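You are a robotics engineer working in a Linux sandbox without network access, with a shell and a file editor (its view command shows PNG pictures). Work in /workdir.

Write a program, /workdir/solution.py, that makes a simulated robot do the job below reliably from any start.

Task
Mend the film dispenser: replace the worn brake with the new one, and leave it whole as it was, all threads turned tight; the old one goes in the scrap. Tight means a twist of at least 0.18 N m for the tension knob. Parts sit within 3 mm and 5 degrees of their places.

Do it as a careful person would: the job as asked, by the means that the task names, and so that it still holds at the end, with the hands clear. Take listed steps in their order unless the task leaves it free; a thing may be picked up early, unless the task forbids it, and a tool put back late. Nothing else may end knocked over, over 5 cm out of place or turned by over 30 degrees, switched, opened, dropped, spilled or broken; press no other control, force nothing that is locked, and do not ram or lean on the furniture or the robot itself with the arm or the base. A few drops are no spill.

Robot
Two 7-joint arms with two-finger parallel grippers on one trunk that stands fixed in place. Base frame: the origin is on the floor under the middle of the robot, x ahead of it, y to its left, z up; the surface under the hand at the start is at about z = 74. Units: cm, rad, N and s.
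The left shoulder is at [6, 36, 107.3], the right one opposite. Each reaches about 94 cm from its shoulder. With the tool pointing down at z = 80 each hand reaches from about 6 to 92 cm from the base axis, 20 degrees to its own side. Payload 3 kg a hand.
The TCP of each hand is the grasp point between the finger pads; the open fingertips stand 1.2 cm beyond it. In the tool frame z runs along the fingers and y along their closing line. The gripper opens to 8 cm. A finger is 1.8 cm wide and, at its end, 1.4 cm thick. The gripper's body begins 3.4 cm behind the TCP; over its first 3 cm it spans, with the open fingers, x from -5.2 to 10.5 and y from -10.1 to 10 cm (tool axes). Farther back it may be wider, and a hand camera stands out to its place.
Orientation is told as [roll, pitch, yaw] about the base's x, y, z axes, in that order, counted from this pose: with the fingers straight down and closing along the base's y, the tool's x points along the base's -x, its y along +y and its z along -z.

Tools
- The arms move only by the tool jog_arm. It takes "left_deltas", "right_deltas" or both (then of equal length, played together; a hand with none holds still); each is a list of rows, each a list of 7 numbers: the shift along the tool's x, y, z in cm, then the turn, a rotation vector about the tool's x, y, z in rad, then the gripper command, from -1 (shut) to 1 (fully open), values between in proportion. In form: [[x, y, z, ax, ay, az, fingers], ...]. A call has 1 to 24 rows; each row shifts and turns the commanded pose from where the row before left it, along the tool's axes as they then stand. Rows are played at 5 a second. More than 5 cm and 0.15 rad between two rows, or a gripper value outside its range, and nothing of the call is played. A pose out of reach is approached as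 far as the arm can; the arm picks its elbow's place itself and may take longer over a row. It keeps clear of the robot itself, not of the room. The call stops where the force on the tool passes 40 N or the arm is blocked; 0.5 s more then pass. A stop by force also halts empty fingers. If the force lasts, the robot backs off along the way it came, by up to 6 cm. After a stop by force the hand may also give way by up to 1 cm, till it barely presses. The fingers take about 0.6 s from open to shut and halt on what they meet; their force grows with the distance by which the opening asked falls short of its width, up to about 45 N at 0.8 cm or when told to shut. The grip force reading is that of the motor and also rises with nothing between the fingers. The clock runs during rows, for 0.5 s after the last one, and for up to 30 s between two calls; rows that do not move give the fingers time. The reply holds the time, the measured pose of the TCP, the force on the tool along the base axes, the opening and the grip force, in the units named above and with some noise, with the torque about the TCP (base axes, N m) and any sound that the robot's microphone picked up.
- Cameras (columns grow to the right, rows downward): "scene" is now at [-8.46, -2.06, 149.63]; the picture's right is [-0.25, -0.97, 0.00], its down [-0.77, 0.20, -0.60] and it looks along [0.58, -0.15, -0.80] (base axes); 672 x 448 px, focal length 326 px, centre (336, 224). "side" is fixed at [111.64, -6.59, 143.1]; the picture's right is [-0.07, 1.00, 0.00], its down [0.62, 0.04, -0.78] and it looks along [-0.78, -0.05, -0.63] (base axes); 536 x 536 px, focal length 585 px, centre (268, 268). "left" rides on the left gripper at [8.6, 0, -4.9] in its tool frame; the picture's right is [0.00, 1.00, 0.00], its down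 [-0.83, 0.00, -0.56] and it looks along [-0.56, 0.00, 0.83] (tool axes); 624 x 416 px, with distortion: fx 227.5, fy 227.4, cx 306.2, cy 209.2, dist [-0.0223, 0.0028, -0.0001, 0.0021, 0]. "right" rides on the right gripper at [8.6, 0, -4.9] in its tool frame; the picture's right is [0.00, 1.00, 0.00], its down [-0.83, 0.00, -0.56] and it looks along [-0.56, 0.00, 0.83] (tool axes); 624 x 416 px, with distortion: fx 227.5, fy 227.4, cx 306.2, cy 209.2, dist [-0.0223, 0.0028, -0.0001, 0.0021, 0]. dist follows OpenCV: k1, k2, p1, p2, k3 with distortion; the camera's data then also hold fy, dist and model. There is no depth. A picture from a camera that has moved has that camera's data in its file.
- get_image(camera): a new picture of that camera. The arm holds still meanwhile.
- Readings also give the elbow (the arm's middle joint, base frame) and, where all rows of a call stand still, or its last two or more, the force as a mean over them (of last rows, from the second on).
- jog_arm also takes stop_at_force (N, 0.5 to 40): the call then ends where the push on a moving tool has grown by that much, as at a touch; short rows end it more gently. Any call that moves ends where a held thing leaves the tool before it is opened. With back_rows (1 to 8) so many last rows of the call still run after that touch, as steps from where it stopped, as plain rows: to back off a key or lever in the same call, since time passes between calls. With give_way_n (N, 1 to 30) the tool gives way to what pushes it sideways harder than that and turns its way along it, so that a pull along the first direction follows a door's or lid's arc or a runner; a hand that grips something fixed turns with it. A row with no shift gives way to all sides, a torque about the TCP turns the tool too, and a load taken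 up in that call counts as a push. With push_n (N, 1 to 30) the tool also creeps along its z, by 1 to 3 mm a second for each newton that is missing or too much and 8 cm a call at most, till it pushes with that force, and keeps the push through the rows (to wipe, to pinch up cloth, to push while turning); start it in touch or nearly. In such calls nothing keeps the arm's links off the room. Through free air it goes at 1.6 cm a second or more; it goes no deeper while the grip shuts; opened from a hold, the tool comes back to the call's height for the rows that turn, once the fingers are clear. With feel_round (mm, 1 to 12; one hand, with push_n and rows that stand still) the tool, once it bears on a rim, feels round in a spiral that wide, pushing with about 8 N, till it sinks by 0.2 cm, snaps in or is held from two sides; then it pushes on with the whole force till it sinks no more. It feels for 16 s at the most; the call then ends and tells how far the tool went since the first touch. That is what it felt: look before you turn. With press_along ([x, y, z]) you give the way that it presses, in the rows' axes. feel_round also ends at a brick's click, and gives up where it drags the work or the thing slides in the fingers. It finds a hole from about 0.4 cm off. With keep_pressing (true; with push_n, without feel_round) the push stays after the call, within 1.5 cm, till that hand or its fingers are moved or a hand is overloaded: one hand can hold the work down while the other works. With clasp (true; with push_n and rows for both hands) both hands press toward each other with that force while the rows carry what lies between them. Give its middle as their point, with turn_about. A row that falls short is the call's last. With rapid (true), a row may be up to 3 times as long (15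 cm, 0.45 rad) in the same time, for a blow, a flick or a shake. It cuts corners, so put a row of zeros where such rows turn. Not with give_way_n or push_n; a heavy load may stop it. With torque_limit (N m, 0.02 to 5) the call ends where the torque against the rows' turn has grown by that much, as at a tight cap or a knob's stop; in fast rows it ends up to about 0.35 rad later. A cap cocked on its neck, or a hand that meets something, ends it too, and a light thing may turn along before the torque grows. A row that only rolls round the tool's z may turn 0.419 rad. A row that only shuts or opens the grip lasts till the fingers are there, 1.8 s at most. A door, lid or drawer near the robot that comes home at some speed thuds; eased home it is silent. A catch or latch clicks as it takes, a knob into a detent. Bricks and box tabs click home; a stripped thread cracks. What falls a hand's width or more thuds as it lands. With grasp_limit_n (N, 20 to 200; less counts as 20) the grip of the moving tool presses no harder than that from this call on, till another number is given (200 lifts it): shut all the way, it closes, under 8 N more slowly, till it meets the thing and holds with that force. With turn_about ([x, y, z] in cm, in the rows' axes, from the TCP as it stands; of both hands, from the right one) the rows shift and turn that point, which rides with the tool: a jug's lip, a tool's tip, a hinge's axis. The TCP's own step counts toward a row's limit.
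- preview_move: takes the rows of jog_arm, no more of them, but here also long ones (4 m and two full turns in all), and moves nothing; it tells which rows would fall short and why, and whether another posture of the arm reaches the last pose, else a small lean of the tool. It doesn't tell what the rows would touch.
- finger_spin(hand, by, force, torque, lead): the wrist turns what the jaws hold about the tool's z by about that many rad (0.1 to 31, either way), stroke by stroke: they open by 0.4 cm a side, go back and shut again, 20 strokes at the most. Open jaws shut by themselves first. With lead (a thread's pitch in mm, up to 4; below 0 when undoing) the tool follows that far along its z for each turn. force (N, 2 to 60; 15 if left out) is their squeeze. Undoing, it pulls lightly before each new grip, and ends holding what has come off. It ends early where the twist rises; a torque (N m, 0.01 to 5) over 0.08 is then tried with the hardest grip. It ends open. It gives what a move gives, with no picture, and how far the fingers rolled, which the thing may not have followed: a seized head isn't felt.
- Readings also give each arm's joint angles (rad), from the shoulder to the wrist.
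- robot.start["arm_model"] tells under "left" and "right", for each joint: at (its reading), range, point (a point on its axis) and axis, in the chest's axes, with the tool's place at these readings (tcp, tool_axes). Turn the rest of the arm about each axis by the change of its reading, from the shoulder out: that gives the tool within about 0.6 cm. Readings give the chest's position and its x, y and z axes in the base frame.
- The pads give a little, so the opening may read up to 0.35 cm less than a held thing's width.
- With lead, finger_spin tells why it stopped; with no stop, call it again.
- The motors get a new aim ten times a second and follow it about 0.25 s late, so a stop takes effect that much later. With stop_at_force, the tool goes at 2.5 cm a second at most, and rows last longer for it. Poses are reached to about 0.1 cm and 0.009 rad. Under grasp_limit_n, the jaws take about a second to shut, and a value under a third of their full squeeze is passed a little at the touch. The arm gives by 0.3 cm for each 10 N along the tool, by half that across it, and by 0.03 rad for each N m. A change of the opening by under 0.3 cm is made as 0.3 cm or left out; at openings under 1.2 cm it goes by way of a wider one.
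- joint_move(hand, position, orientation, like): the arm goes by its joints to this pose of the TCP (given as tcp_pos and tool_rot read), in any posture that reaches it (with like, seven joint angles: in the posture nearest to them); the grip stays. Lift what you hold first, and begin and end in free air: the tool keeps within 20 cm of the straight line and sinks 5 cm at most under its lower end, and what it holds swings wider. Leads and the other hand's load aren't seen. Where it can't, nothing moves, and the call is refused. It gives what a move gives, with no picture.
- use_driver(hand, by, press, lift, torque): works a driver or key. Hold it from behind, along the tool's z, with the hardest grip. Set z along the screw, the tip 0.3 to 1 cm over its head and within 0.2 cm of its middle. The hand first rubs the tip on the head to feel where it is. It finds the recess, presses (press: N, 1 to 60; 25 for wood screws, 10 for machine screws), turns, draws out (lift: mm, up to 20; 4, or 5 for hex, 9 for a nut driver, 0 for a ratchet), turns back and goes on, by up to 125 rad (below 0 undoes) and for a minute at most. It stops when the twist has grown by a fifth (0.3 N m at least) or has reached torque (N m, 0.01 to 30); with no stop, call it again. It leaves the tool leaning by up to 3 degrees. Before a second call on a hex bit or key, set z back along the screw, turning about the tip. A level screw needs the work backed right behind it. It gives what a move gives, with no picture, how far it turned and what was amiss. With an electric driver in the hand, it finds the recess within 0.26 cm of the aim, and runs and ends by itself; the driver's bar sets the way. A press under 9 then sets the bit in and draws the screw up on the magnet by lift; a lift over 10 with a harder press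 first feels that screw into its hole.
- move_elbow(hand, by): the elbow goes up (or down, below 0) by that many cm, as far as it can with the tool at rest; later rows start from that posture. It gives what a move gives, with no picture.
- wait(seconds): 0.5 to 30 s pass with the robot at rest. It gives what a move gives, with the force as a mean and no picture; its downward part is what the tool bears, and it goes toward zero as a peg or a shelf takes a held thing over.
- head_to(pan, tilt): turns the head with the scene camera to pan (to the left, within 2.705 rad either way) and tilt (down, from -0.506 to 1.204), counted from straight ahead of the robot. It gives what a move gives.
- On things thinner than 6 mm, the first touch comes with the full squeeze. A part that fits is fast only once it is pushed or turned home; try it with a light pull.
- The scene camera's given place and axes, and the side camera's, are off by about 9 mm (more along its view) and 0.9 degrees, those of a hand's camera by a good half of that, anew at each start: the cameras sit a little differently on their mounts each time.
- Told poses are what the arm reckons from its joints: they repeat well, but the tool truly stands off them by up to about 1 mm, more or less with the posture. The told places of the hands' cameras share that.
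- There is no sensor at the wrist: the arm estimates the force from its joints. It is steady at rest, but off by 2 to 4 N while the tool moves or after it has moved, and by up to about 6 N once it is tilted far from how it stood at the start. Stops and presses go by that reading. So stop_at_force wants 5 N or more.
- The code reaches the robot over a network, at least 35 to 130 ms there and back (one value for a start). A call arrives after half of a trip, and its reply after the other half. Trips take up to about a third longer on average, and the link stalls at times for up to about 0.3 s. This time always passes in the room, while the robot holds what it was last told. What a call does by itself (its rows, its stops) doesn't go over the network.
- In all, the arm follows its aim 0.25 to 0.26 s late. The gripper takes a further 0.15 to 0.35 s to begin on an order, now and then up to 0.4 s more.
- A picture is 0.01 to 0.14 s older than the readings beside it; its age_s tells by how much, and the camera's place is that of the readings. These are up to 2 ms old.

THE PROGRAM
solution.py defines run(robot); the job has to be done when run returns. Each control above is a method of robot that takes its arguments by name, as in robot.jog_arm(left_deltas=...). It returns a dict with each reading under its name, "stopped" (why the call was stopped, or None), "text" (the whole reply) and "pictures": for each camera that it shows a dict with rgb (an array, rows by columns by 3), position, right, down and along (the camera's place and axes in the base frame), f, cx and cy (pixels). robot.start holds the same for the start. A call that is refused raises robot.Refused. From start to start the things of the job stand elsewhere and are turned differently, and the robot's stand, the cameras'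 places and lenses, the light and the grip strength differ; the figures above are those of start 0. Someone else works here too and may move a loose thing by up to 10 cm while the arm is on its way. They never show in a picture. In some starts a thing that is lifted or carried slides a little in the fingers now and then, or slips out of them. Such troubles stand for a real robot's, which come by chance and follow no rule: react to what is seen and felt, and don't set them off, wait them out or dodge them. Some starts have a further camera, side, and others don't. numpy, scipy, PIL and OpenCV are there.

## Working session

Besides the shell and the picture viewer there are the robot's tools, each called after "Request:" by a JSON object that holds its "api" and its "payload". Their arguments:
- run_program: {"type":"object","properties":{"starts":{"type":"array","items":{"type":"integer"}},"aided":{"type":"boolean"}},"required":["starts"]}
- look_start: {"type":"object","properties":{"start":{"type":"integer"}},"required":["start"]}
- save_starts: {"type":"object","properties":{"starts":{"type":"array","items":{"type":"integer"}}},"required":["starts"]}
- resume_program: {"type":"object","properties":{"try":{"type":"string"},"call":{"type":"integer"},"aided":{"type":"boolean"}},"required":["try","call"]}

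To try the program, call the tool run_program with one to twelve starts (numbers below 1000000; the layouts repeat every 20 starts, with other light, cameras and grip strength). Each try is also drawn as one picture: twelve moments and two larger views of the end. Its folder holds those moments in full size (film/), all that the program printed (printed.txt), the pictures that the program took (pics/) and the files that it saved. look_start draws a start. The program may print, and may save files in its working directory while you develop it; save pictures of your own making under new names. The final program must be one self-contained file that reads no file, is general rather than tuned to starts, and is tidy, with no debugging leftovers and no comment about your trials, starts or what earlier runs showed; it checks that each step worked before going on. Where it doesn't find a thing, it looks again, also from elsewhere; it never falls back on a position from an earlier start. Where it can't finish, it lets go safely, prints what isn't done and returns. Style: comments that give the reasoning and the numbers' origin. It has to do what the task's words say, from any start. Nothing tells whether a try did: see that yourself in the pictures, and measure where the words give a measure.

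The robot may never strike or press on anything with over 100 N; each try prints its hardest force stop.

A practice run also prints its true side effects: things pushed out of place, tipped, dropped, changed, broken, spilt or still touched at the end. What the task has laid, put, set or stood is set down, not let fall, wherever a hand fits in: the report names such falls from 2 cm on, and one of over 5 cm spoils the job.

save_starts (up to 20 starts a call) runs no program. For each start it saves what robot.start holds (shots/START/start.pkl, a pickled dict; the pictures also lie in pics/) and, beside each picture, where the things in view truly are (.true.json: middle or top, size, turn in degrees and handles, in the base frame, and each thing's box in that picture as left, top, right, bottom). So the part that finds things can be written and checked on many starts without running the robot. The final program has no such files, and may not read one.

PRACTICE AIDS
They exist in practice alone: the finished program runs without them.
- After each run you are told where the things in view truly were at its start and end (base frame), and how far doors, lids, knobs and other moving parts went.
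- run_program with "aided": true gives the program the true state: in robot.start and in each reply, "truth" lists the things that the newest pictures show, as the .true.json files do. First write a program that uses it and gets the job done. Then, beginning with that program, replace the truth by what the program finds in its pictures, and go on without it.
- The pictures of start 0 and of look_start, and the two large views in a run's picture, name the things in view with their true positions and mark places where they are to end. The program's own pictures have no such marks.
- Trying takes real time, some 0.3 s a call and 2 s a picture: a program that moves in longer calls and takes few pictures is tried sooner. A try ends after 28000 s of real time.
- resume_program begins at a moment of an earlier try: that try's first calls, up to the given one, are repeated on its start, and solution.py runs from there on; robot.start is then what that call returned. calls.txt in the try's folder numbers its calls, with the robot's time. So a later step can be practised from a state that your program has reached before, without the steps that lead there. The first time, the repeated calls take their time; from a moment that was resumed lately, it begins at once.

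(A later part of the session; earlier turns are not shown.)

```bash
cd /workdir && cat src/g_job.py src/z_dev.py
```

```text
class Job:
    def __init__(self, robot):
        self.robot = robot
        self.hand = Hand(robot, 'right')
        self.mount = np.zeros(6)
        self.ground = self.stand = None
        self.on_rod = [WORN, ROLL, HUB, KNOB]
        self.loose = {}     # what stands on the table, by kind
        self.held = None    # the part in the fingers, in the tool's frame
        self.undone = 0.0

    # ---- what is where

    def with_hub(self, body):
        """The body, and the hub as well where it rides in the roll."""
        if body.kind is ROLL:
            return [body, Body(HUB, body.at(SEAT[HUB] - SEAT[ROLL]), body.axes)]
        return [body]

    def bodies(self, but=()):
        found = stack(self.stand, self.on_rod) + [b for body in self.loose.values() for b in self.with_hub(body)]
        return [b for b in found if b.kind not in but]

    def carried(self):
        if not self.held:
            return []
        return self.with_hub(self.held.moved(self.hand.at, self.hand.axes))

    def look(self):
        hand = self.hand
        picture = hand.call('get_image', camera='right')['pictures']['right']
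        fingers = [Body(FINGER, hand.at + side * (hand.width / 2 + 0.8) * hand.axes[:, 1], hand.axes)
                   for side in (-1, 1)]
        view = View(picture, self.mount, fingers)
        if self.ground:
            self.ground.carve(view, self.bodies() + self.carried())
        return view

    def look_from_head(self):
        return View(self.hand.call('get_image', camera='scene')['pictures']['scene'])

    # ---- moving about

    def outside(self, opening):
        points = hand_points(opening)
        if self.held:
            rim = self.held.kind.radius * level(np.arange(8) * np.pi / 4)
            points = np.vstack([points, rim @ self.held.axes.T + self.held.foot])
        return points

    def clashes(self, poses, points, but=()):
        placed = np.array([points @ tool_axes(angles).T + pos for pos, angles in poses])
        return self.ground.clash(self.ground.obstacles(self.bodies(but)), placed)

    def options(self, grip, foot, opening, but, lean=0.0):
        """All the hand's poses for this part at this place, and what each costs."""
        poses = [pose_for(grip, foot, yaw, lean) for yaw in yaws_at(foot)]
        clash = self.clashes(poses, hand_points(opening), but)
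        clash = np.convolve(np.pad(clash, 1, 'edge'), [0.15, 1, 0.15], 'valid')
        return poses, clash / 3 + np.array([strain(p) for p in poses]) ** 2

    def route(self, goal, upright):
        """Up, across and down to the goal, no higher than the things in between ask for."""
        hand = self.hand
        points = self.outside(8)
        for z in max(hand.pos[2], goal[0][2]) + np.arange(0, 30, 2.0):
            start, end = (np.array([*pos[:2], z]) for pos in (hand.pos, goal[0]))
            across = [(end, goal[1])]
            if upright:
                plumb = lambda pos, angles: np.array([0, 0, np.clip(angles[2], bearing(pos) - 1.7, bearing(pos) + 3.3)])
                across = [(start, plumb(start, hand.angles)), (end, plumb(end, goal[1])), *across]
            poses = [p for p in hand.poses([(start, hand.angles), *across], 1.5, 0.1) if p[0][2] > z - 0.01]
            if z > self.stand[2] + 31 or not self.clashes(poses, points - [0, 0, -1.5]).any():
                return [(start, hand.angles), *across, goal]

    def travel(self, poses, costs, rise, back=0.0):
        """Go to hover over the cheapest of the poses that the arm can take; returns that pose."""
        hand = self.hand
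        costs = costs + 0.06 * np.array([abs(p[1][2] - hand.angles[2]) for p in poses])
        for k in np.argsort(costs)[:12]:
            pos, angles = poses[k]
            goal = pos + rise * UP + back * level(angles[2]), angles
            tolerance = [(pos - 0.5 * UP + off * level(bearing(pos)), angles + [0, 0, 0.1 * off]) for off in (-1, 1)]
            for upright in (False, True):
                way = self.route(goal, upright)
                if hand.can_follow(way + tolerance):
                    hand.move(way, *((3.0, 0.2) if self.held else (4.5, 0.35)))
                    return poses[k]
        raise Trouble('the arm finds no way to a place')

    # ---- first look round

    def find_stand(self, table):
        for pan in (None, 0, -0.5, 0.5):
            if pan is not None:
                self.hand.move([(np.array([35, -55, table + 38]), np.array([0, 0, -0.5]))])
                self.hand.call('head_to', pan=pan, tilt=0.85)
            view = self.look_from_head()
            disc, score = locate(view, [Body(DISC, [55, -5, table])], 45)
            if score > 0.45:
                bodies = stack(disc.foot, self.on_rod)
                if view.contrast(bodies[3], bodies[:3] + bodies[4:])[0] > 0.35:
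                    return view, disc.foot
        raise Trouble('the dispenser was not found')

    def survey(self):
        hand, table = self.hand, 74.0
        left = Hand(self.robot, 'left')
        left.move([(np.array([28, 62, table + 40]), left.angles)])
        overview, rough = self.find_stand(table)
        ahead = bearing(rough)
        views = []
        side = -2.1 if np.linalg.norm((rough - SHOULDER)[:2]) > 62 else -1.5
        for out, left, z, pitch, yaw in ((-6, -6, 32, 0, 0), (-7, 0, 31, 0, 2.8), (0, 0, 22, 0, 2.8), (0, 0, 22, 0, 1.2),
                                         (-3, 4, 30, 0, -1.4), (0, 0, 25, 0.8, side), (0, 0, 23, 0, -0.4)):
            pos = rough + out * level(ahead) + left * level(ahead + np.pi / 2) + z * UP
            hand.move([(pos, np.array([0, pitch, ahead + yaw]))], 4.5, 0.35)
            views.append(self.look())
        self.calibrate(views, rough)
        overview.remount(np.r_[(self.stand - rough) @ overview.told_axes, 0, 0, 0])
        self.ground = Ground(self.stand)
        for view in (overview, *views):
            self.ground.carve(view, self.bodies())
        self.ground.clear(self.bodies()[0])
        for kind in (NEW, TRAY):
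            sightings = [locate(view, self.poses_of(kind, self.stand), 33, self.bodies(), (0, 0, 0.1 * (kind is TRAY)))
                         for view in (overview, views[0], views[4])]
            body, score = max(sightings, key=lambda s: s[1])
            if score > 0.45:
                self.loose[kind] = body
                self.ground.clear(body)

    def poses_of(self, kind, foot):
        if kind is TRAY:
            return [Tray(TRAY, foot, turn(UP * a)) for a in np.radians(range(0, 180, 15))]
        return [Body(kind, foot)]

    def calibrate(self, views, rough):
        spread = [0.6] * 3 + [0.01] * 3
        sightings = [locate(view, [Body(DISC, rough)], 6, slack=1)[0] for view in views]
        middle = np.median([rough] + [s.foot for s in sightings if s], 0)
        bodies = stack(np.array([*middle[:2], rough[2]]), [ROLL, HUB, KNOB])
        (disc,), _ = fit(views, bodies[:1], (1, 1, .3), mount=spread, others=bodies[1:], reaches=(20, 12, 8))
        bodies, _ = fit(views, stack(disc.foot, [ROLL, HUB, KNOB]), (1, 1, .3), mount=spread, reaches=(8, 5))
        bodies[-1] = spun(views, bodies[-1], bodies[:-1])
        bodies, quality = fit(views, bodies, (1, 1, .3), mount=spread, reaches=(3, 2, 2))
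        if quality < 0.55:
            raise Trouble('the dispenser could not be measured')
        self.mount, self.stand = views[0].mount, bodies[0].foot

    # ---- measuring

    def measure_stand(self, view):
        """Fit the stand anew, with what is on it; True if it is where it was thought to be."""
        others = self.bodies(but=(DISC, ROD, *self.on_rod)) + self.carried()
        disc, score = locate(view, [Body(DISC, self.stand)], 12, others + stack(self.stand, self.on_rod)[1:])
        if score < 0.3:
            raise Trouble('the stand was lost from sight')
        bodies = stack(np.array([*disc.foot[:2], self.stand[2]]), self.on_rod)
        if KNOB in self.on_rod:
            bodies[-1] = spun([view], bodies[-1], bodies[:-1])
        bodies, _ = fit([view], bodies, (.5, .5, .05), others=others, reaches=(3, 2, 2))
        moved = np.linalg.norm(bodies[0].foot[:2] - self.stand[:2])
        self.stand = np.array([*bodies[0].foot[:2], self.stand[2]])
        return moved < 1.5

    def measure_held(self, view):
        """Fit the part between the fingers."""
        hand = self.hand
        bodies = self.carried()
        shift, tilt = (0.4, 0.05, 0.4), (0.01, 0.1, 0)
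        bodies, quality = fit([view], bodies, shift, tilt, hand.axes, reaches=(14, 8, 5, 3))
        if self.held.kind is KNOB:
            bodies = [spun([view], bodies[0])]
        bodies, quality = fit([view], bodies, shift, tilt, hand.axes, reaches=(3, 2, 2))
        self.held = bodies[0].moved(-hand.at).moved(0, hand.axes.T)
        return quality

    def find(self, kind, view):
        """Look for a loose part in this view, near where it was; True if it is still there."""
        last = self.loose[kind]
        others = self.bodies(but=(kind, HUB if kind is ROLL else kind)) + self.carried()
        if kind is ROLL:
            others += self.with_hub(last)[1:]
        body, score = locate(view, self.poses_of(kind, last.foot), 12, others, (0, 0, 0.1 * (kind is TRAY)))
        if score < 0.3:
            raise Trouble('the %s is not where it was' % kind.name)
        if kind is ROLL:
            body = fit([view], self.with_hub(body), (.3, .3, .05), others=others[:-1], reaches=(4, 2, 2))[0][0]
        body.foot[2] = last.foot[2]
        self.loose[kind] = body
        return np.linalg.norm(body.foot - last.foot) < 1.5

    # ---- taking and putting

    def place_of(self, kind):
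        return self.stand + SEAT[kind] * UP if kind in self.on_rod else self.loose[kind].foot

    def take(self, kind, grip):
        """Close the fingers on a part, after a last look at it from just above."""
        hand, on_rod = self.hand, kind in self.on_rod
        opening = min(8.0, GRIP_WIDTH[kind] + 3)
        but = (kind, HUB) if not on_rod else (DISC, ROD, *self.on_rod)
        for _ in range(4):
            foot = self.place_of(kind)
            rise = max(6.0, self.stand[2] + 18.5 - pose_for(grip, foot, 0)[0][2]) if on_rod else 6.0
            hand.opening = 8.0
            pose = self.travel(*self.options(grip, foot, opening, but), rise)
            view = self.look()
            if self.measure_stand(view) if on_rod else self.find(kind, view):
                break
        else:
            raise Trouble('the %s does not stay in its place' % kind.name)
        pose = pose_for(grip, self.place_of(kind), pose[1][2])
        hand.opening = opening
        hand.settle(*raised(pose, rise - 1))
        if hand.feel(pose[0] - hand.pos, 8):
            raise Trouble('the hand met something on its way to the %s' % kind.name)
        hand.grip(0)
        if abs(hand.width - GRIP_WIDTH[kind] + 0.1) > 0.45:
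            raise Trouble('the fingers missed the %s' % kind.name)
        hand.held_width = hand.width
        self.held = Body(kind, self.place_of(kind), self.loose[kind].axes if not on_rod else np.eye(3)).moved(-hand.at).moved(0, hand.axes.T)
        self.held.foot[1] = 0

    def lift(self):
        """Raise the held part clear of the table or the rod."""
        hand, kind = self.hand, self.held.kind
        height = 3.0
        if kind in self.on_rod:
            height = ROD.height + 1.5 - SEAT[kind]
            self.on_rod = self.on_rod[:self.on_rod.index(kind)]
        self.loose.pop(kind, None)
        if hand.feel(height * UP, 15):
            raise Trouble('the %s does not come free' % kind.name)

    def release(self, opening, rise):
        self.hand.grip(opening)
        self.held = None
        self.hand.shift(rise * UP, 2.5)

    def free_spot(self, kind, later):
        """Places to stand a part on, best first: roomy, near, and out of the way of later grips."""
        room = self.ground.room(self.bodies())[::2, ::2]
        cells = self.ground.cells[::2, ::2]
        away = np.linalg.norm(cells - self.stand, axis=2)
        good = (room > kind.radius + 1.5) & (away > 12) & (away < 35)
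        cells, cost = cells[good], (0.03 * away + 0.05 * np.maximum(0, kind.radius + 6 - room) ** 2)[good]
        cost += [strain((cell, (0, 0, bearing(cell)))) ** 2 for cell in cells]
        for poses, costs in later:
            points = np.array([hand_points(7) @ tool_axes(angles).T + pos for pos, angles in poses])
            low = points[..., 2] < self.stand[2] + self.with_hub(Body(kind, 0 * UP))[-1].at(4)[2]
            for k, cell in enumerate(cells):
                blocked = (low & (np.linalg.norm(points[..., :2] - cell[:2], axis=2) < kind.radius + 2.5)).any(1)
                cost[k] += np.sort(np.minimum(costs + 5 * blocked, 5))[:3].mean()
        return cells[np.argsort(cost)]

    def later_grips(self):
        stand = (DISC, ROD, WORN, ROLL, HUB, KNOB)
        later = [self.options(side_grip(NEW), self.stand + SEAT[NEW] * UP, 6.6, [k for k in stand if k not in self.loose])]
        if NEW in self.loose:
            later.append(self.options(side_grip(NEW), self.loose[NEW].foot, 6.6, (NEW, *self.on_rod)))
        if TRAY in self.loose:
            later.append(self.tray_options(side_grip(WORN), self.on_rod))
        return later

    def park(self):
        """Stand the held part on a free spot of the table."""
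        hand, kind = self.hand, self.held.kind
        opening = min(8.0, GRIP_WIDTH[kind] + 2)
        for spot in self.free_spot(kind, self.later_grips())[:40]:
            poses, costs = self.options(self.held, spot, opening + 1, ())
            if costs.min() < 0.5:
                break
        else:
            raise Trouble('there is no free spot for the %s' % kind.name)
        pose = self.travel(poses, costs, 3.0)
        self.measure_held(self.look())
        pose = pose_for(self.held, spot, pose[1][2])
        hand.move([raised(pose, 1.5)], 1.5, 0.08)
        if not hand.feel(-2.5 * UP, 6, 0.25) or hand.at[2] > pose[0][2] + 0.7:
            raise Trouble('the %s does not meet the table where it should' % kind.name)
        self.loose[kind] = Body(kind, spot)
        self.release(opening, 7)
        self.find(kind, self.look())

    def tray_options(self, grip, but=()):
        tray = self.loose[TRAY]
        lean = 0.3 if pose_for(grip, tray.foot, 0)[1][1] > 0.7 else 0.0
        foot = tray.foot + (0.4 + WORN.radius * np.sin(lean)) * UP
        poses, costs = self.options(grip, foot, 4.6, (TRAY, *but), lean)
        return poses, costs + 0.3 * np.array([(level(p[1][2]) @ tray.axes[:, 1]) ** 2 for p in poses])

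    def scrap(self):
        """Set the worn brake down in the tray."""
        hand = self.hand
        for _ in range(4):
            poses, costs = self.tray_options(self.held)
            yaw = self.travel(poses, costs, 10.0, back=8.0)[1][2]
            view = self.look()
            self.measure_held(view)
            if self.find(TRAY, view):
                break
        poses, costs = self.tray_options(self.held)
        pose = self.travel(poses, costs + [abs(p[1][2] - yaw) for p in poses], 5.0)
        if not hand.feel(-6 * UP, 7, 0.4) or hand.at[2] > pose[0][2] + 1.0:
            raise Trouble('the worn brake does not meet the floor of the tray')
        self.loose[WORN] = Body(WORN, self.loose[TRAY].foot + 0.4 * UP)
        self.release(hand.width + 1.1, 9)
        hand.grip(8)
        self.look()

    def put_on_rod(self):
        """Lower the held part over the rod, as far as it goes by itself."""
        hand, kind = self.hand, self.held.kind
        rest = SEAT[kind] + (0.9 if kind is KNOB else 0)
        rise = ROD.height + 1.5 - rest
        for attempt in range(6):
            poses, costs = self.options(self.held, self.stand + rest * UP, 6.6, (DISC, ROD, *self.on_rod))
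            pose = self.travel(poses, costs, rise, back=8.0 * (kind is NEW))
            view = self.look()
            self.measure_held(view)
            if not self.measure_stand(view):
                continue
            pose = pose_for(self.held, self.stand + rest * UP, pose[1][2])
            hand.settle(*raised(pose, rise - 0.5))
            hand.feel(-(rise + 0.3) * UP, 7, 0.3 if kind is KNOB else 0.5)
            if hand.at[2] < pose[0][2] + (0.25 if kind is KNOB else 0.4):
                return
            hand.feel(np.array([0, 0, pose[0][2] + rise - hand.pos[2]]), 20)
        raise Trouble('the %s does not go onto the rod' % kind.name)

    def seat(self):
        kind = self.held.kind
        self.put_on_rod()
        self.on_rod += [ROLL, HUB] if kind is ROLL else [kind]
        self.release(8.0 if kind is ROLL else 6.6, max(6.0, self.stand[2] + 18.5 - self.hand.pos[2]))
        self.measure_stand(self.look())

    # ---- the thread

    def twist_to(self, yaw, opening=None, lead=True):
        hand = self.hand
        rise = 0.15 * (yaw - hand.angles[2]) / (2 * np.pi) * lead
        hand.move([(hand.pos + rise * UP, np.array([*hand.angles[:2], yaw]))], 1.0, 0.39, opening)

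    def is_free(self):
        """A light pull: 3 mm on the commanded pose make about 9 N on a knob that is fast."""
        hand = self.hand
        z = hand.at[2]
        hand.shift(0.35 * UP)
        free = hand.at[2] - z > 0.25
        if not free:
            hand.shift(-0.35 * UP)
        return free

    def unscrew(self):
        hand = self.hand
        low, high = bearing(self.stand) + np.array([-1.7, 3.3])
        self.take(KNOB, TOP_GRIP[KNOB])
        hand.shift(-0.4 * UP)
        start = hand.angles[2]
        hand.move([(hand.pos, hand.angles + [0, 0, 0.6])], 1.0, 0.12)
        hand.shift(0.4 * UP)
        for _ in range(14):
            self.twist_to(high, 0)
            hand.held_width = hand.width
            self.undone += high - start
            if self.undone > 20 and self.is_free():
                return
            hand.held_width = None
            self.twist_to(low, 5.8, lead=False)
            start = low
        raise Trouble('the knob does not come off its thread')

    def screw_on(self):
        hand = self.hand
        low, high = bearing(self.stand) + np.array([-1.7, 3.3])
        self.put_on_rod()
        hand.shift(-0.12 * UP)
        left = self.undone - 8
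        while left > 0:
            end = max(low, hand.angles[2] - left)
            left -= hand.angles[2] - end
            self.twist_to(end, 0)
            hand.held_width = None
            self.twist_to(high if left > 0 else high - 1.5, 5.8, lead=False)
        self.held = None
        self.on_rod.append(KNOB)
        for _ in range(3):
            reply = hand.call('finger_spin', hand='right', by=12, force=40, torque=0.3, lead=1.5)
            hand.follow()
            if 'twist' in (reply['stopped'] or ''):
                break
        hand.opening = 6.6
        hand.shift(6 * UP)
        self.measure_stand(self.look())

    def mend(self):
        self.survey()
        self.unscrew()
        self.lift()
        self.park()
        self.take(ROLL, TOP_GRIP[ROLL])
        self.lift()
        self.park()
        self.take(WORN, side_grip(WORN))
        self.lift()
        self.scrap()
        self.take(NEW, side_grip(NEW))
        self.lift()
        self.seat()
        self.take(ROLL, TOP_GRIP[ROLL])
        self.lift()
        self.seat()
        self.take(KNOB, TOP_GRIP[KNOB])
        self.lift()
        self.screw_on()


def run(robot):
    Job(robot).mend()

# ======== development hooks ========
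import pickle, traceback, time, builtins
_LOG = open('log.txt', 'w', buffering=1)
def log(*a): builtins.print(*a, file=_LOG)
_NAMES = {DISC:'film dispenser stand',WORN:'worn brake',NEW:'new brake',ROLL:'narrow film roll',HUB:'top hub',KNOB:'tension knob',TRAY:'scrap tray'}
_T = {}; _S = {'n': 1, 'calls': 0, 'job': None, 'clock': 0}
_f = lambda v, n=2: ' '.join('%.*f' % (n, x) for x in v)
_call = Hand.call
def _c(self, name, **kw):
    t = time.time(); o = _call(self, name, **kw); _S['calls'] += 1; _S['clock'] = self.readings['clock']
    for x in o.get('truth') or []: _T[x['name']] = x
    h = self.side; r = self.readings; job = _S['job']
    ex = [l for l in o['text'].split('\n') if not l.startswith(('left', 'right_', 'right j', 'clock', 'chest', 'head', 'stops so', 'taken'))]
    ex = [('STOP-F' if 'changed by as much' in e else e[:260]) for e in ex]
    if name == 'preview_move':
        if 'every row' not in o['text']: log(' ', _S['calls'], 'prev', *ex)
        return o
    if name == 'get_image':
        p = dict(o['pictures'][kw['camera']]); p['png'] = cv2.imencode('.png', p.pop('rgb'))[1]
        tag = [f.name for f in traceback.extract_stack() if f.name not in ('_c', '_w', 'look')][-1]
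        st = dict(mount=job.mount, stand=job.stand, on_rod=[k.name for k in job.on_rod], loose={k.name: (b.foot, b.axes) for k, b in job.loose.items()},
                  held=job.held and (job.held.kind.name, job.held.foot, job.held.axes))
        pickle.dump({'pic': p, 'truth': list(_T.values()), 'last': {k: v for k, v in r.items() if k not in ('pictures', 'truth', 'arm_model')}, 'state': st}, open('p%02d_%s.pkl' % (_S['n'], tag), 'wb'))
        log(' ', _S['calls'], 'pic', _S['n'], tag); _S['n'] += 1
        return o
    rel = ''
    if job and job.held and _NAMES[job.held.kind] in _T:
        x = _T[_NAMES[job.held.kind]]; rel = 'rel ' + _f((np.array(x['centre']) - self.at) @ self.axes, 1) + ' t%d' % x['tilt']
    log(' ', _S['calls'], name[:4], r['clock'], _f(self.at), '|', _f(r[h + '_tool_rot']), 'F', _f(self.force, 0), 'Tz', r[h + '_wrist_torque'][2], 'w', self.width, round(r[h + '_grasp_force']), rel, *ex)
    return o
Hand.call = _c
def _err(kind, body):
    x = _T.get(_NAMES[kind])
    if not x: return _f(body.foot)
    c = body.at(15.3 / 2 if kind is DISC else kind.height / 2)
    return 'ERR %s %s tilt %.1f/%d' % (kind.name, _f(c - x['centre']), np.degrees(np.arccos(np.clip(body.axis[2], -1, 1))), x['tilt'])
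def _wrap(name, after=None):
    fn = getattr(Job, name)
    def _w(self, *a, **k):
        if not after: log('>', name, *[getattr(x, 'name', '') for x in a], _S['clock'])
        try: r = fn(self, *a, **k)
        except Trouble as e:
            if not hasattr(e, 'seen'): e.seen = 1; log('!!', name, repr(e))
            raise
        if after: log('=', name, after(self, r, *a))
        return r
    setattr(Job, name, _w)
_sc = lambda: ' '.join('%.2f' % q for b, q in sorted(locate.last, key=lambda r: -r[1])[:2])
for _n in 'survey unscrew take lift park scrap seat put_on_rod screw_on'.split(): _wrap(_n)
_wrap('calibrate', lambda j, r, *a: _err(DISC, Body(DISC, j.stand)) + ' mount ' + _f(j.mount[:3]) + ' ' + _f(np.degrees(j.mount[3:])))
_wrap('measure_stand', lambda j, r, *a: '%s %s %s' % (r, _sc(), _err(DISC, Body(DISC, j.stand))))
_wrap('measure_held', lambda j, r, *a: 'q %.2f foot %s axis %s %s' % (r, _f(j.held.foot), _f(j.held.axis), _err(j.held.kind, j.carried()[0])))
_wrap('find', lambda j, r, k, *a: '%s %s %s' % (r, _sc(), _err(k, j.loose[k])))
_wrap('travel', lambda j, r, poses, costs, *a, **k: 'cost %.2f (min %.2f) twist %.2f' % ([c for p, c in zip(poses, costs) if p is r][0], costs.min(), r[1][2] - bearing(r[0])))
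_init = Job.__init__
def _i(self, robot): _S['job'] = self; _init(self, robot)
Job.__init__ = _i
_run = run
def run(robot):
    try: _run(robot)
    except Exception as e:
        log(traceback.format_exc()); print('EXC', repr(e))
    j = _S['job']
    if j.ground: pickle.dump((j.ground.middle, j.ground.height, j.ground.votes), open('ground.pkl', 'wb'))
    print('end', _S['clock'])
```

```bash
cd /workdir && cat summ.py dv.py && ls runs/014 runs/014/* | head -80
```

```text
import sys,glob,re
for d in sorted(glob.glob(f'runs/{sys.argv[1]}_start*'),key=lambda x:int(x.split('start')[1])):
    L=open(d+'/log.txt').read().split('\n'); print('==',d,open(d+'/printed.txt').read().strip().replace('\n',' / ')[-200:])
    step='';rel=None
    for l in L:
        if l.startswith('>'): step=l; rel=None if 'take' in l else rel
        m=re.search(r'rel (\S+) (\S+) (\S+) t(\d+)',l)
        show=l.startswith('!!') or (l.startswith('=') and 'False' in l) or 'heard' in l or 'stopped' in l and 'STOP-F' not in l or 'out of reach' in l
        if m:
            r=[float(x) for x in m.groups()[:3]]
            if rel and max(abs(a-b) for a,b in zip(r,rel))>.25: show=True; l='SLIDE from %s: '%rel+l
            rel=r
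        if show: print('  ',step[2:],'::',l.strip()[:int(sys.argv[2]) if len(sys.argv)>2 else 230])
# offline helpers
import pickle,glob,sys,os,time
from mont import mont
for _f in sorted(glob.glob('/workdir/src/[a-g]_*.py')): exec(compile(open(_f).read(),_f,'exec'))
np.set_printoptions(precision=2,suppress=True,linewidth=160)
NAMES={DISC:'film dispenser stand',ROD:'film dispenser stand',WORN:'worn brake',NEW:'new brake',ROLL:'narrow film roll',HUB:'top hub',KNOB:'tension knob'}
def load(f,mount=None):
    d=pickle.load(open(sorted(glob.glob(f))[0],'rb')); L=d['last']; fg=[]
    if 'png' in d['pic']: d['pic']['rgb']=cv2.imdecode(d['pic']['png'],1)
    if mount is None: mount=d['state']['mount'] if 'state' in d else np.zeros(6)
    tcp=np.array(L['right_tcp_pos']); R=tool_axes(L['right_tool_rot']); w=L['right_gripper_width']
    if 'dist' in d['pic']: fg=[Body(FINGER,tcp+R[:,1]*s*(w/2+.8),R) for s in(-1,1)]
    else: mount=np.zeros(6)
    v=View(d['pic'],mount,fg); v.truth={t['name']:t for t in d['truth'] or []}; v.tcp=tcp; v.R=R; v.w=w; v.raw=d['pic']['rgb']; v.d=d; v.name=os.path.basename(sorted(glob.glob(f))[0])[:-4]
    return v
def true_body(v,k):
    t=v.truth[NAMES[k]]; return Body(k,np.array(t['centre'])-[0,0,t['size'][2]/2],turn([0,0,np.radians(t['yaw'])]))
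def draw(v,bodies,others=(),sc=3,pad=15,edges=True):
    im=cv2.resize(np.ascontiguousarray(v.raw[...,::-1]),None,fx=sc,fy=sc,interpolation=cv2.INTER_CUBIC); P=[]
    for i,b in enumerate(bodies):
        if not b.kind.colour: continue
        p,n,_=v.outline(i,[*bodies,*others])
        if not len(p): continue
        px=v.project(p); P.append(px)
        for q in px: cv2.circle(im,tuple(np.int32((q+.5)*sc*4-2)),4,(0,255,255),-1,cv2.LINE_AA,2)
    if not P: return im[:50,:50]
    P=np.vstack(P); a=np.maximum(P.min(0)-pad,0).astype(int)*sc; b=(P.max(0)+pad).astype(int)*sc
    return im[a[1]:b[1],a[0]:b[0]]
from collections import defaultdict
def resid(v,B,acc,others=(),reach=2):
    for i,b in enumerate(B):
        if not b.kind.colour: continue
        p,n,_=v.outline(i,[*B,*others])
        if not len(p): continue
        e,w=v.edges(p,n,b.kind.colour,reach); m=((e-v.project(p))*n).sum(1)*((p-v.eye)@v.axes[:,2])/v.focal[0]
        l=(p-b.foot)@b.axes; 
        ray=unit(p-v.eye); rad=unit(l*[1,1,0])@b.axes.T; tg=np.cross(b.axis,rad); o=unit(np.cross(tg,ray)); o*=np.sign((o*rad).sum(1))[:,None]
        for k in range(len(p)):
            z=round(l[k,2],2); rim=z in np.round(b.kind.cylinders[:,1:],2)
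            if w[k]>.3: acc[b.kind.name,z if rim else -1].append((m[k],(o[k]@rad[k]) if rim else 1,o[k]@b.axis if rim else 0))
def report(acc):
    for k in sorted(acc):
        a=np.array(acc[k]); 
        sol=np.linalg.solve(a[:,1:].T@a[:,1:]+.02*np.eye(2),a[:,1:].T@a[:,0])
        print(k,len(a),'med %.3f sd %.3f'%(np.median(a[:,0]),a[:,0].std()),'dr %.3f dz %.3f'%tuple(sol))
def calib(vs):
    T=true_body(vs[0],DISC).foot
    B=stack(T,[ROLL,HUB,KNOB])
    B,q=fit(vs,B,(1,1,.3),mount=[.5]*3+[.01]*3,reaches=(20,14,8,5))
    B[-1]=spun(vs,B[-1],B[:-1])
    B,q=fit(vs,B,(1,1,.3),mount=[.5]*3+[.01]*3,reaches=(3,2,2))
    return B,q,T
import json
def shot(s,cam='scene'):
    d=pickle.load(open(f'/workdir/shots/{s}/start.pkl','rb')); v=View(d['pictures'][cam]); v.raw=d['pictures'][cam]['rgb']
    v.truth={}
    for c in ('side','right','left','scene'):
        t=json.load(open(glob.glob(f'/workdir/shots/{s}/pics/*{c}.true.json')[0])); t=t if isinstance(t,list) else t.get('things',t)
        v.truth.update({x['name']:x for x in t})
    v.start=d; return vls: cannot access 'runs/014': No such file or directory
ls: cannot access 'runs/014/*': No such file or directory
```

```bash
cd /workdir && ls runs | tail -14; ls runs/014_start4 | head -40; python3 summ.py 014 200
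```

```text
012_start8
013_start0
013_start16
013_start8
014_start0
014_start1
014_start16
014_start2
014_start3
014_start4
014_start5
014_start6
014_start7
014_start8
calls.txt
film
film.png
ground.pkl
log.txt
p01_look_from_head.pkl
p02_survey.pkl
p03_survey.pkl
p04_survey.pkl
p05_survey.pkl
p06_survey.pkl
p07_survey.pkl
p08_survey.pkl
p09_take.pkl
p10_park.pkl
p11_park.pkl
p12_take.pkl
p13_park.pkl
p14_park.pkl
p15_take.pkl
p16_scrap.pkl
p17_scrap.pkl
p18_take.pkl
p19_put_on_rod.pkl
p20_put_on_rod.pkl
p21_put_on_rod.pkl
p22_put_on_rod.pkl
p23_put_on_rod.pkl
p24_put_on_rod.pkl
pics
printed.txt
solution.py
== runs/014_start0 end 331.0
   scrap 155.4 :: SLIDE from [-0.8, 0.0, 1.2]:   90 jog_ 166.3 47.68 2.57 78.01 | -0.01 0.83 -1.40 F 0 -1 1 Tz 0.02 w 4.62 0 rel -1.3 0.1 1.6 t0
   put_on_rod 230.2 :: 156 fing 329.8 44.11 -11.95 89.41 | 0.00 0.04 2.43 F 2 1 -1 Tz 0.12 w 6.68 0  fingers rolled: 6.946 strokes: 5 stopped: the twist at the wrist rose to the torque asked for
== runs/014_start1 EXC Dropped('the part slipped out of the fingers') / end 109.5
   park 107.0 :: SLIDE from [0.0, 0.0, 0.7]:   50 jog_ 109.5 41.67 -18.54 93.10 | 0.00 0.00 2.76 F -1 1 -1 Tz 0.19 w 0.0 0 rel 15.1 -16.1 16.8 t94 heard: thud stopped in row 8 (right hand): the held thing left the too
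   park 107.0 :: !! travel Dropped('the part slipped out of the fingers')
   park 107.0 :: stopped = self.jog(rows[first:first + 24], rapid=twist > 0.15)['stopped']
== runs/014_start2 EXC Trouble('the worn brake does not meet the floor of the tray') / end 170.9
   scrap 158.3 :: !! scrap Trouble('the worn brake does not meet the floor of the tray')
== runs/014_start3 end 331.9
   scrap 157.7 :: SLIDE from [-0.9, -0.0, 1.0]:   89 jog_ 168.3 47.59 8.09 77.98 | 0.01 0.83 -1.46 F 1 -1 0 Tz 0.21 w 4.59 0 rel -1.0 0.1 1.8 t0
   put_on_rod 230.2 :: 154 fing 330.6 37.95 -17.37 89.61 | -0.02 0.01 0.99 F 0 1 -1 Tz 0.1 w 6.69 0  fingers rolled: 8.29 strokes: 5 stopped: the twist at the wrist rose to the torque asked for
== runs/014_start4 EXC Trouble('the new brake does not go onto the rod') / end 242.7
   scrap 154.3 :: SLIDE from [-0.7, -0.1, 1.1]:   89 jog_ 163.2 57.43 8.00 77.64 | -0.00 0.76 -1.18 F -2 -4 0 Tz -0.13 w 4.59 0 rel -1.0 -0.3 1.3 t0
   put_on_rod 176.2 :: !! put_on_rod Trouble('the new brake does not go onto the rod')
== runs/014_start5 EXC Trouble('the hand met something on its way to the new brake') / end 171.9
   scrap 154.2 :: SLIDE from [-0.8, 0.0, 1.1]:   89 jog_ 163.3 51.80 9.25 78.07 | 0.00 0.79 2.58 F -0 -1 -2 Tz -0.14 w 4.67 0 rel -1.6 -0.1 1.3 t0
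   take new brake  165.9 :: 97 jog_ 171.9 47.73 -12.12 77.43 | -0.01 1.10 1.50 F 0 0 -2 Tz -0.1 w 6.57 0  the right forearm leant on something, up to 23 N stopped in row 10 (right hand): the arm was blocked; the commanded pose i
   take new brake  165.9 :: !! take Trouble('the hand met something on its way to the new brake')
== runs/014_start6 EXC Trouble('the worn brake does not come free') / end 151.4
   take tension knob  15.8 :: SLIDE from [0.2, 0.0, 0.6]:   27 jog_ 44.0 47.06 -1.31 89.96 | -0.01 -0.00 -1.00 F 0 1 0 Tz 0.05 w 5.77 0 rel -0.1 -0.2 0.7 t0
   park 127.6 :: SLIDE from [-0.1, 0.0, 4.5]:   66 jog_ 131.0 52.08 -16.31 86.63 | 0.01 0.01 3.11 F -0 -0 -3 Tz -0.06 w 5.59 22 rel -0.1 -0.1 5.2 t1
   lift 148.9 :: 80 jog_ 151.4 46.29 -1.32 83.77 | 0.01 1.10 3.02 F 5 -1 -3 Tz 0.14 w 2.59 0 rel -5.5 -0.0 3.6 t0 stopped in row 11 (right hand): the held thing left the tool; the commanded pose is now the measured on
   lift 148.9 :: !! lift Trouble('the worn brake does not come free')
== runs/014_start7 EXC Trouble('the scrap tray is not where it was') / end 158.6
   scrap 156.1 :: !! find Trouble('the scrap tray is not where it was')
== runs/014_start8 EXC Trouble('the hand met something on its way to the worn brake') / end 144.4
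   take worn brake  134.0 :: !! take Trouble('the hand met something on its way to the worn brake')
== runs/014_start16 EXC Trouble('the worn brake does not meet the floor of the tray') / end 163.7
   scrap 155.3 :: !! scrap Trouble('the worn brake does not meet the floor of the tray')
```

```bash
cd /workdir && grep -n "" runs/014_start4/log.txt | sed -n '/> seat/,$p' | cut -c1-220 | head -60
```

```text
124:> seat 176.2
125:> put_on_rod 176.2
126:  101 jog_ 178.5 59.15 -15.06 93.45 | -0.02 1.09 -1.37 F -3 -3 1 Tz -0.43 w 3.55 33 rel -0.7 0.0 1.1 t0
127:= travel cost 0.00 (min 0.00) twist -1.87
128:  102 pic 19 put_on_rod
129:= measure_held q 0.88 foot -2.13 -0.08 1.85 axis 0.87 -0.00 -0.50 ERR new brake -0.07 -0.11 0.01 tilt 2.8/0
130:= measure_stand True 0.93 0.00 ERR stand 0.01 0.01 -0.05 tilt 0.0/0
131:  103 jog_ 180.4 57.48 -7.17 93.13 | 0.00 1.05 -1.36 F 0 -5 0 Tz -0.15 w 3.55 33 rel -0.8 0.0 1.1 t3
132:  104 jog_ 182.8 57.52 -7.27 89.54 | 0.00 1.05 -1.36 F -2 -4 0 Tz -0.2 w 3.55 33 rel -0.7 0.0 1.1 t3 STOP-F
133:  105 jog_ 185.1 57.46 -7.11 93.58 | 0.00 1.05 -1.36 F -3 -4 -0 Tz -0.47 w 3.55 33 rel -0.8 -0.0 1.0 t3
134:  107 jog_ 186.3 59.21 -14.96 93.57 | 0.00 1.05 -1.36 F -1 -5 1 Tz -0.29 w 3.55 33 rel -0.7 0.0 1.1 t3
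135:= travel cost 0.00 (min 0.00) twist -1.87
136:  108 pic 20 put_on_rod
137:= measure_held q 0.87 foot -2.17 -0.08 1.83 axis 0.87 0.00 -0.50 ERR new brake -0.08 -0.07 -0.02 tilt 0.0/3
138:= measure_stand True 0.94 0.00 ERR stand 0.01 0.02 -0.05 tilt 0.0/0
139:  109 jog_ 188.2 57.43 -7.14 93.08 | 0.00 1.05 -1.36 F -1 -3 -0 Tz -0.28 w 3.55 33 rel -0.7 -0.0 1.1 t3
140:  110 jog_ 190.7 57.53 -7.25 89.49 | -0.00 1.05 -1.36 F -3 -5 1 Tz -0.35 w 3.55 33 rel -0.8 -0.0 1.1 t3 STOP-F
141:  111 jog_ 193.0 57.47 -7.20 93.61 | 0.00 1.05 -1.36 F -2 -3 0 Tz -0.33 w 3.55 32 rel -0.7 -0.0 1.1 t3
142:  113 jog_ 194.2 59.14 -14.99 93.64 | 0.00 1.05 -1.36 F -2 -4 -0 Tz -0.23 w 3.55 32 rel -0.7 -0.0 1.1 t3
143:= travel cost 0.00 (min 0.00) twist -1.87
144:  114 pic 21 put_on_rod
145:= measure_held q 0.86 foot -2.13 -0.07 1.86 axis 0.86 0.00 -0.50 ERR new brake -0.04 -0.07 -0.03 tilt 0.4/3
146:= measure_stand True 0.93 0.00 ERR stand 0.02 0.04 -0.05 tilt 0.0/0
147:  115 jog_ 196.2 57.56 -7.18 93.01 | 0.01 1.04 -1.36 F -1 -5 3 Tz -0.13 w 3.55 32 rel -0.8 -0.1 1.0 t4
148:  116 jog_ 196.9 57.49 -7.13 93.15 | -0.01 1.04 -1.36 F -1 -6 2 Tz -0.17 w 3.55 32 rel -0.7 0.0 1.0 t3
149:  117 jog_ 197.7 57.52 -7.13 93.05 | 0.01 1.05 -1.35 F -1 -5 2 Tz -0.21 w 3.55 32 rel -0.7 -0.0 1.0 t3
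150:  118 jog_ 203.0 57.52 -7.19 81.14 | 0.01 1.05 -1.35 F -3 -7 5 Tz -0.1 w 3.51 32 rel -0.7 -0.0 1.0 t1
151:  119 jog_ 204.9 57.52 -7.19 78.81 | 0.01 1.05 -1.35 F 0 -4 2 Tz 0.11 w 3.51 32 rel -0.8 -0.0 1.0 t1 STOP-F
152:  120 jog_ 210.3 57.50 -7.18 90.78 | 0.02 1.05 -1.35 F -2 -5 -1 Tz -0.29 w 3.51 32 rel -0.8 -0.0 1.0 t1
153:  121 jog_ 212.0 57.51 -7.15 93.73 | 0.01 1.05 -1.35 F -2 -3 0 Tz -0.44 w 3.51 31 rel -0.7 -0.0 1.0 t1
154:  123 jog_ 213.3 59.11 -15.00 93.69 | 0.01 1.05 -1.35 F -1 -4 0 Tz -0.15 w 3.51 31 rel -0.8 -0.0 1.0 t1
155:= travel cost 0.00 (min 0.00) twist -1.87
156:  124 pic 22 put_on_rod
157:= measure_held q 0.92 foot -2.14 -0.09 1.82 axis 0.85 0.00 -0.52 ERR new brake -0.06 -0.06 0.03 tilt 1.4/1
158:= measure_stand True 0.94 0.00 ERR stand -0.09 0.00 -0.05 tilt 0.0/0
159:  125 jog_ 215.3 57.52 -7.15 93.11 | -0.00 1.02 -1.37 F 0 -3 1 Tz -0.12 w 3.51 32 rel -0.8 -0.0 1.0 t2
160:  126 jog_ 220.6 57.53 -7.20 81.01 | -0.00 1.02 -1.37 F -3 -3 2 Tz -0.28 w 3.51 32 rel -0.8 -0.0 1.1 t2
161:  127 jog_ 222.4 57.50 -7.20 78.91 | -0.00 1.02 -1.37 F -1 -4 1 Tz -0.24 w 3.51 32 rel -0.8 0.0 1.1 t2 STOP-F
162:  128 jog_ 227.7 57.49 -7.12 90.65 | -0.01 1.02 -1.37 F -2 -6 -1 Tz -0.34 w 3.51 32 rel -0.7 0.0 1.0 t2
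163:  129 jog_ 229.5 57.48 -7.04 93.63 | -0.00 1.02 -1.37 F -2 -4 1 Tz -0.29 w 3.51 32 rel -0.8 0.0 1.0 t2
164:  131 jog_ 230.7 59.11 -14.86 93.59 | -0.00 1.02 -1.37 F -2 -3 1 Tz -0.27 w 3.51 32 rel -0.8 -0.0 1.0 t2
165:= travel cost 0.00 (min 0.00) twist -1.87
166:  132 pic 23 put_on_rod
167:= measure_held q 0.90 foot -2.13 -0.07 1.84 axis 0.84 0.00 -0.54 ERR new brake -0.04 -0.05 0.02 tilt 1.1/2
168:= measure_stand True 0.91 0.04 ERR stand -0.07 0.00 -0.05 tilt 0.0/0
169:  133 jog_ 232.7 57.54 -7.09 93.07 | 0.02 1.01 -1.35 F -2 -3 2 Tz -0.19 w 3.51 32 rel -0.7 0.0 1.0 t3
170:  134 jog_ 234.1 57.54 -7.07 91.86 | 0.02 1.01 -1.35 F -2 -3 2 Tz -0.12 w 3.51 32 rel -0.7 -0.1 1.0 t3 STOP-F
171:  135 jog_ 235.4 57.56 -7.11 93.64 | 0.02 1.01 -1.34 F -2 -3 2 Tz -0.36 w 3.51 32 rel -0.8 0.0 1.1 t3
172:  137 jog_ 236.7 59.28 -14.91 93.61 | 0.02 1.01 -1.35 F -1 -4 0 Tz -0.29 w 3.51 32 rel -0.7 0.0 1.1 t3
173:= travel cost 0.00 (min 0.00) twist -1.87
174:  138 pic 24 put_on_rod
175:= measure_held q 0.94 foot -2.13 -0.11 1.86 axis 0.81 0.00 -0.59 ERR new brake -0.08 -0.11 0.01 tilt 3.9/3
176:= measure_stand True 0.96 0.01 ERR stand -0.10 -0.15 -0.05 tilt 0.0/0
177:  139 jog_ 238.6 57.41 -7.05 93.08 | 0.00 0.94 -1.36 F -1 -3 0 Tz -0.42 w 3.51 32 rel -0.7 -0.0 1.0 t7
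178:  140 jog_ 240.8 57.47 -7.04 90.32 | 0.00 0.94 -1.36 F -1 -6 -2 Tz -0.37 w 3.51 32 rel -0.7 0.0 1.1 t5 STOP-F
179:  141 jog_ 242.7 57.43 -6.98 93.61 | 0.00 0.94 -1.36 F -2 -6 0 Tz -0.37 w 3.51 32 rel -0.7 -0.0 1.0 t5
180:!! put_on_rod Trouble('the new brake does not go onto the rod')
181:Traceback (most recent call last):
182:  File "solution.py", line 1061, in run
183:    try: _run(robot)
```

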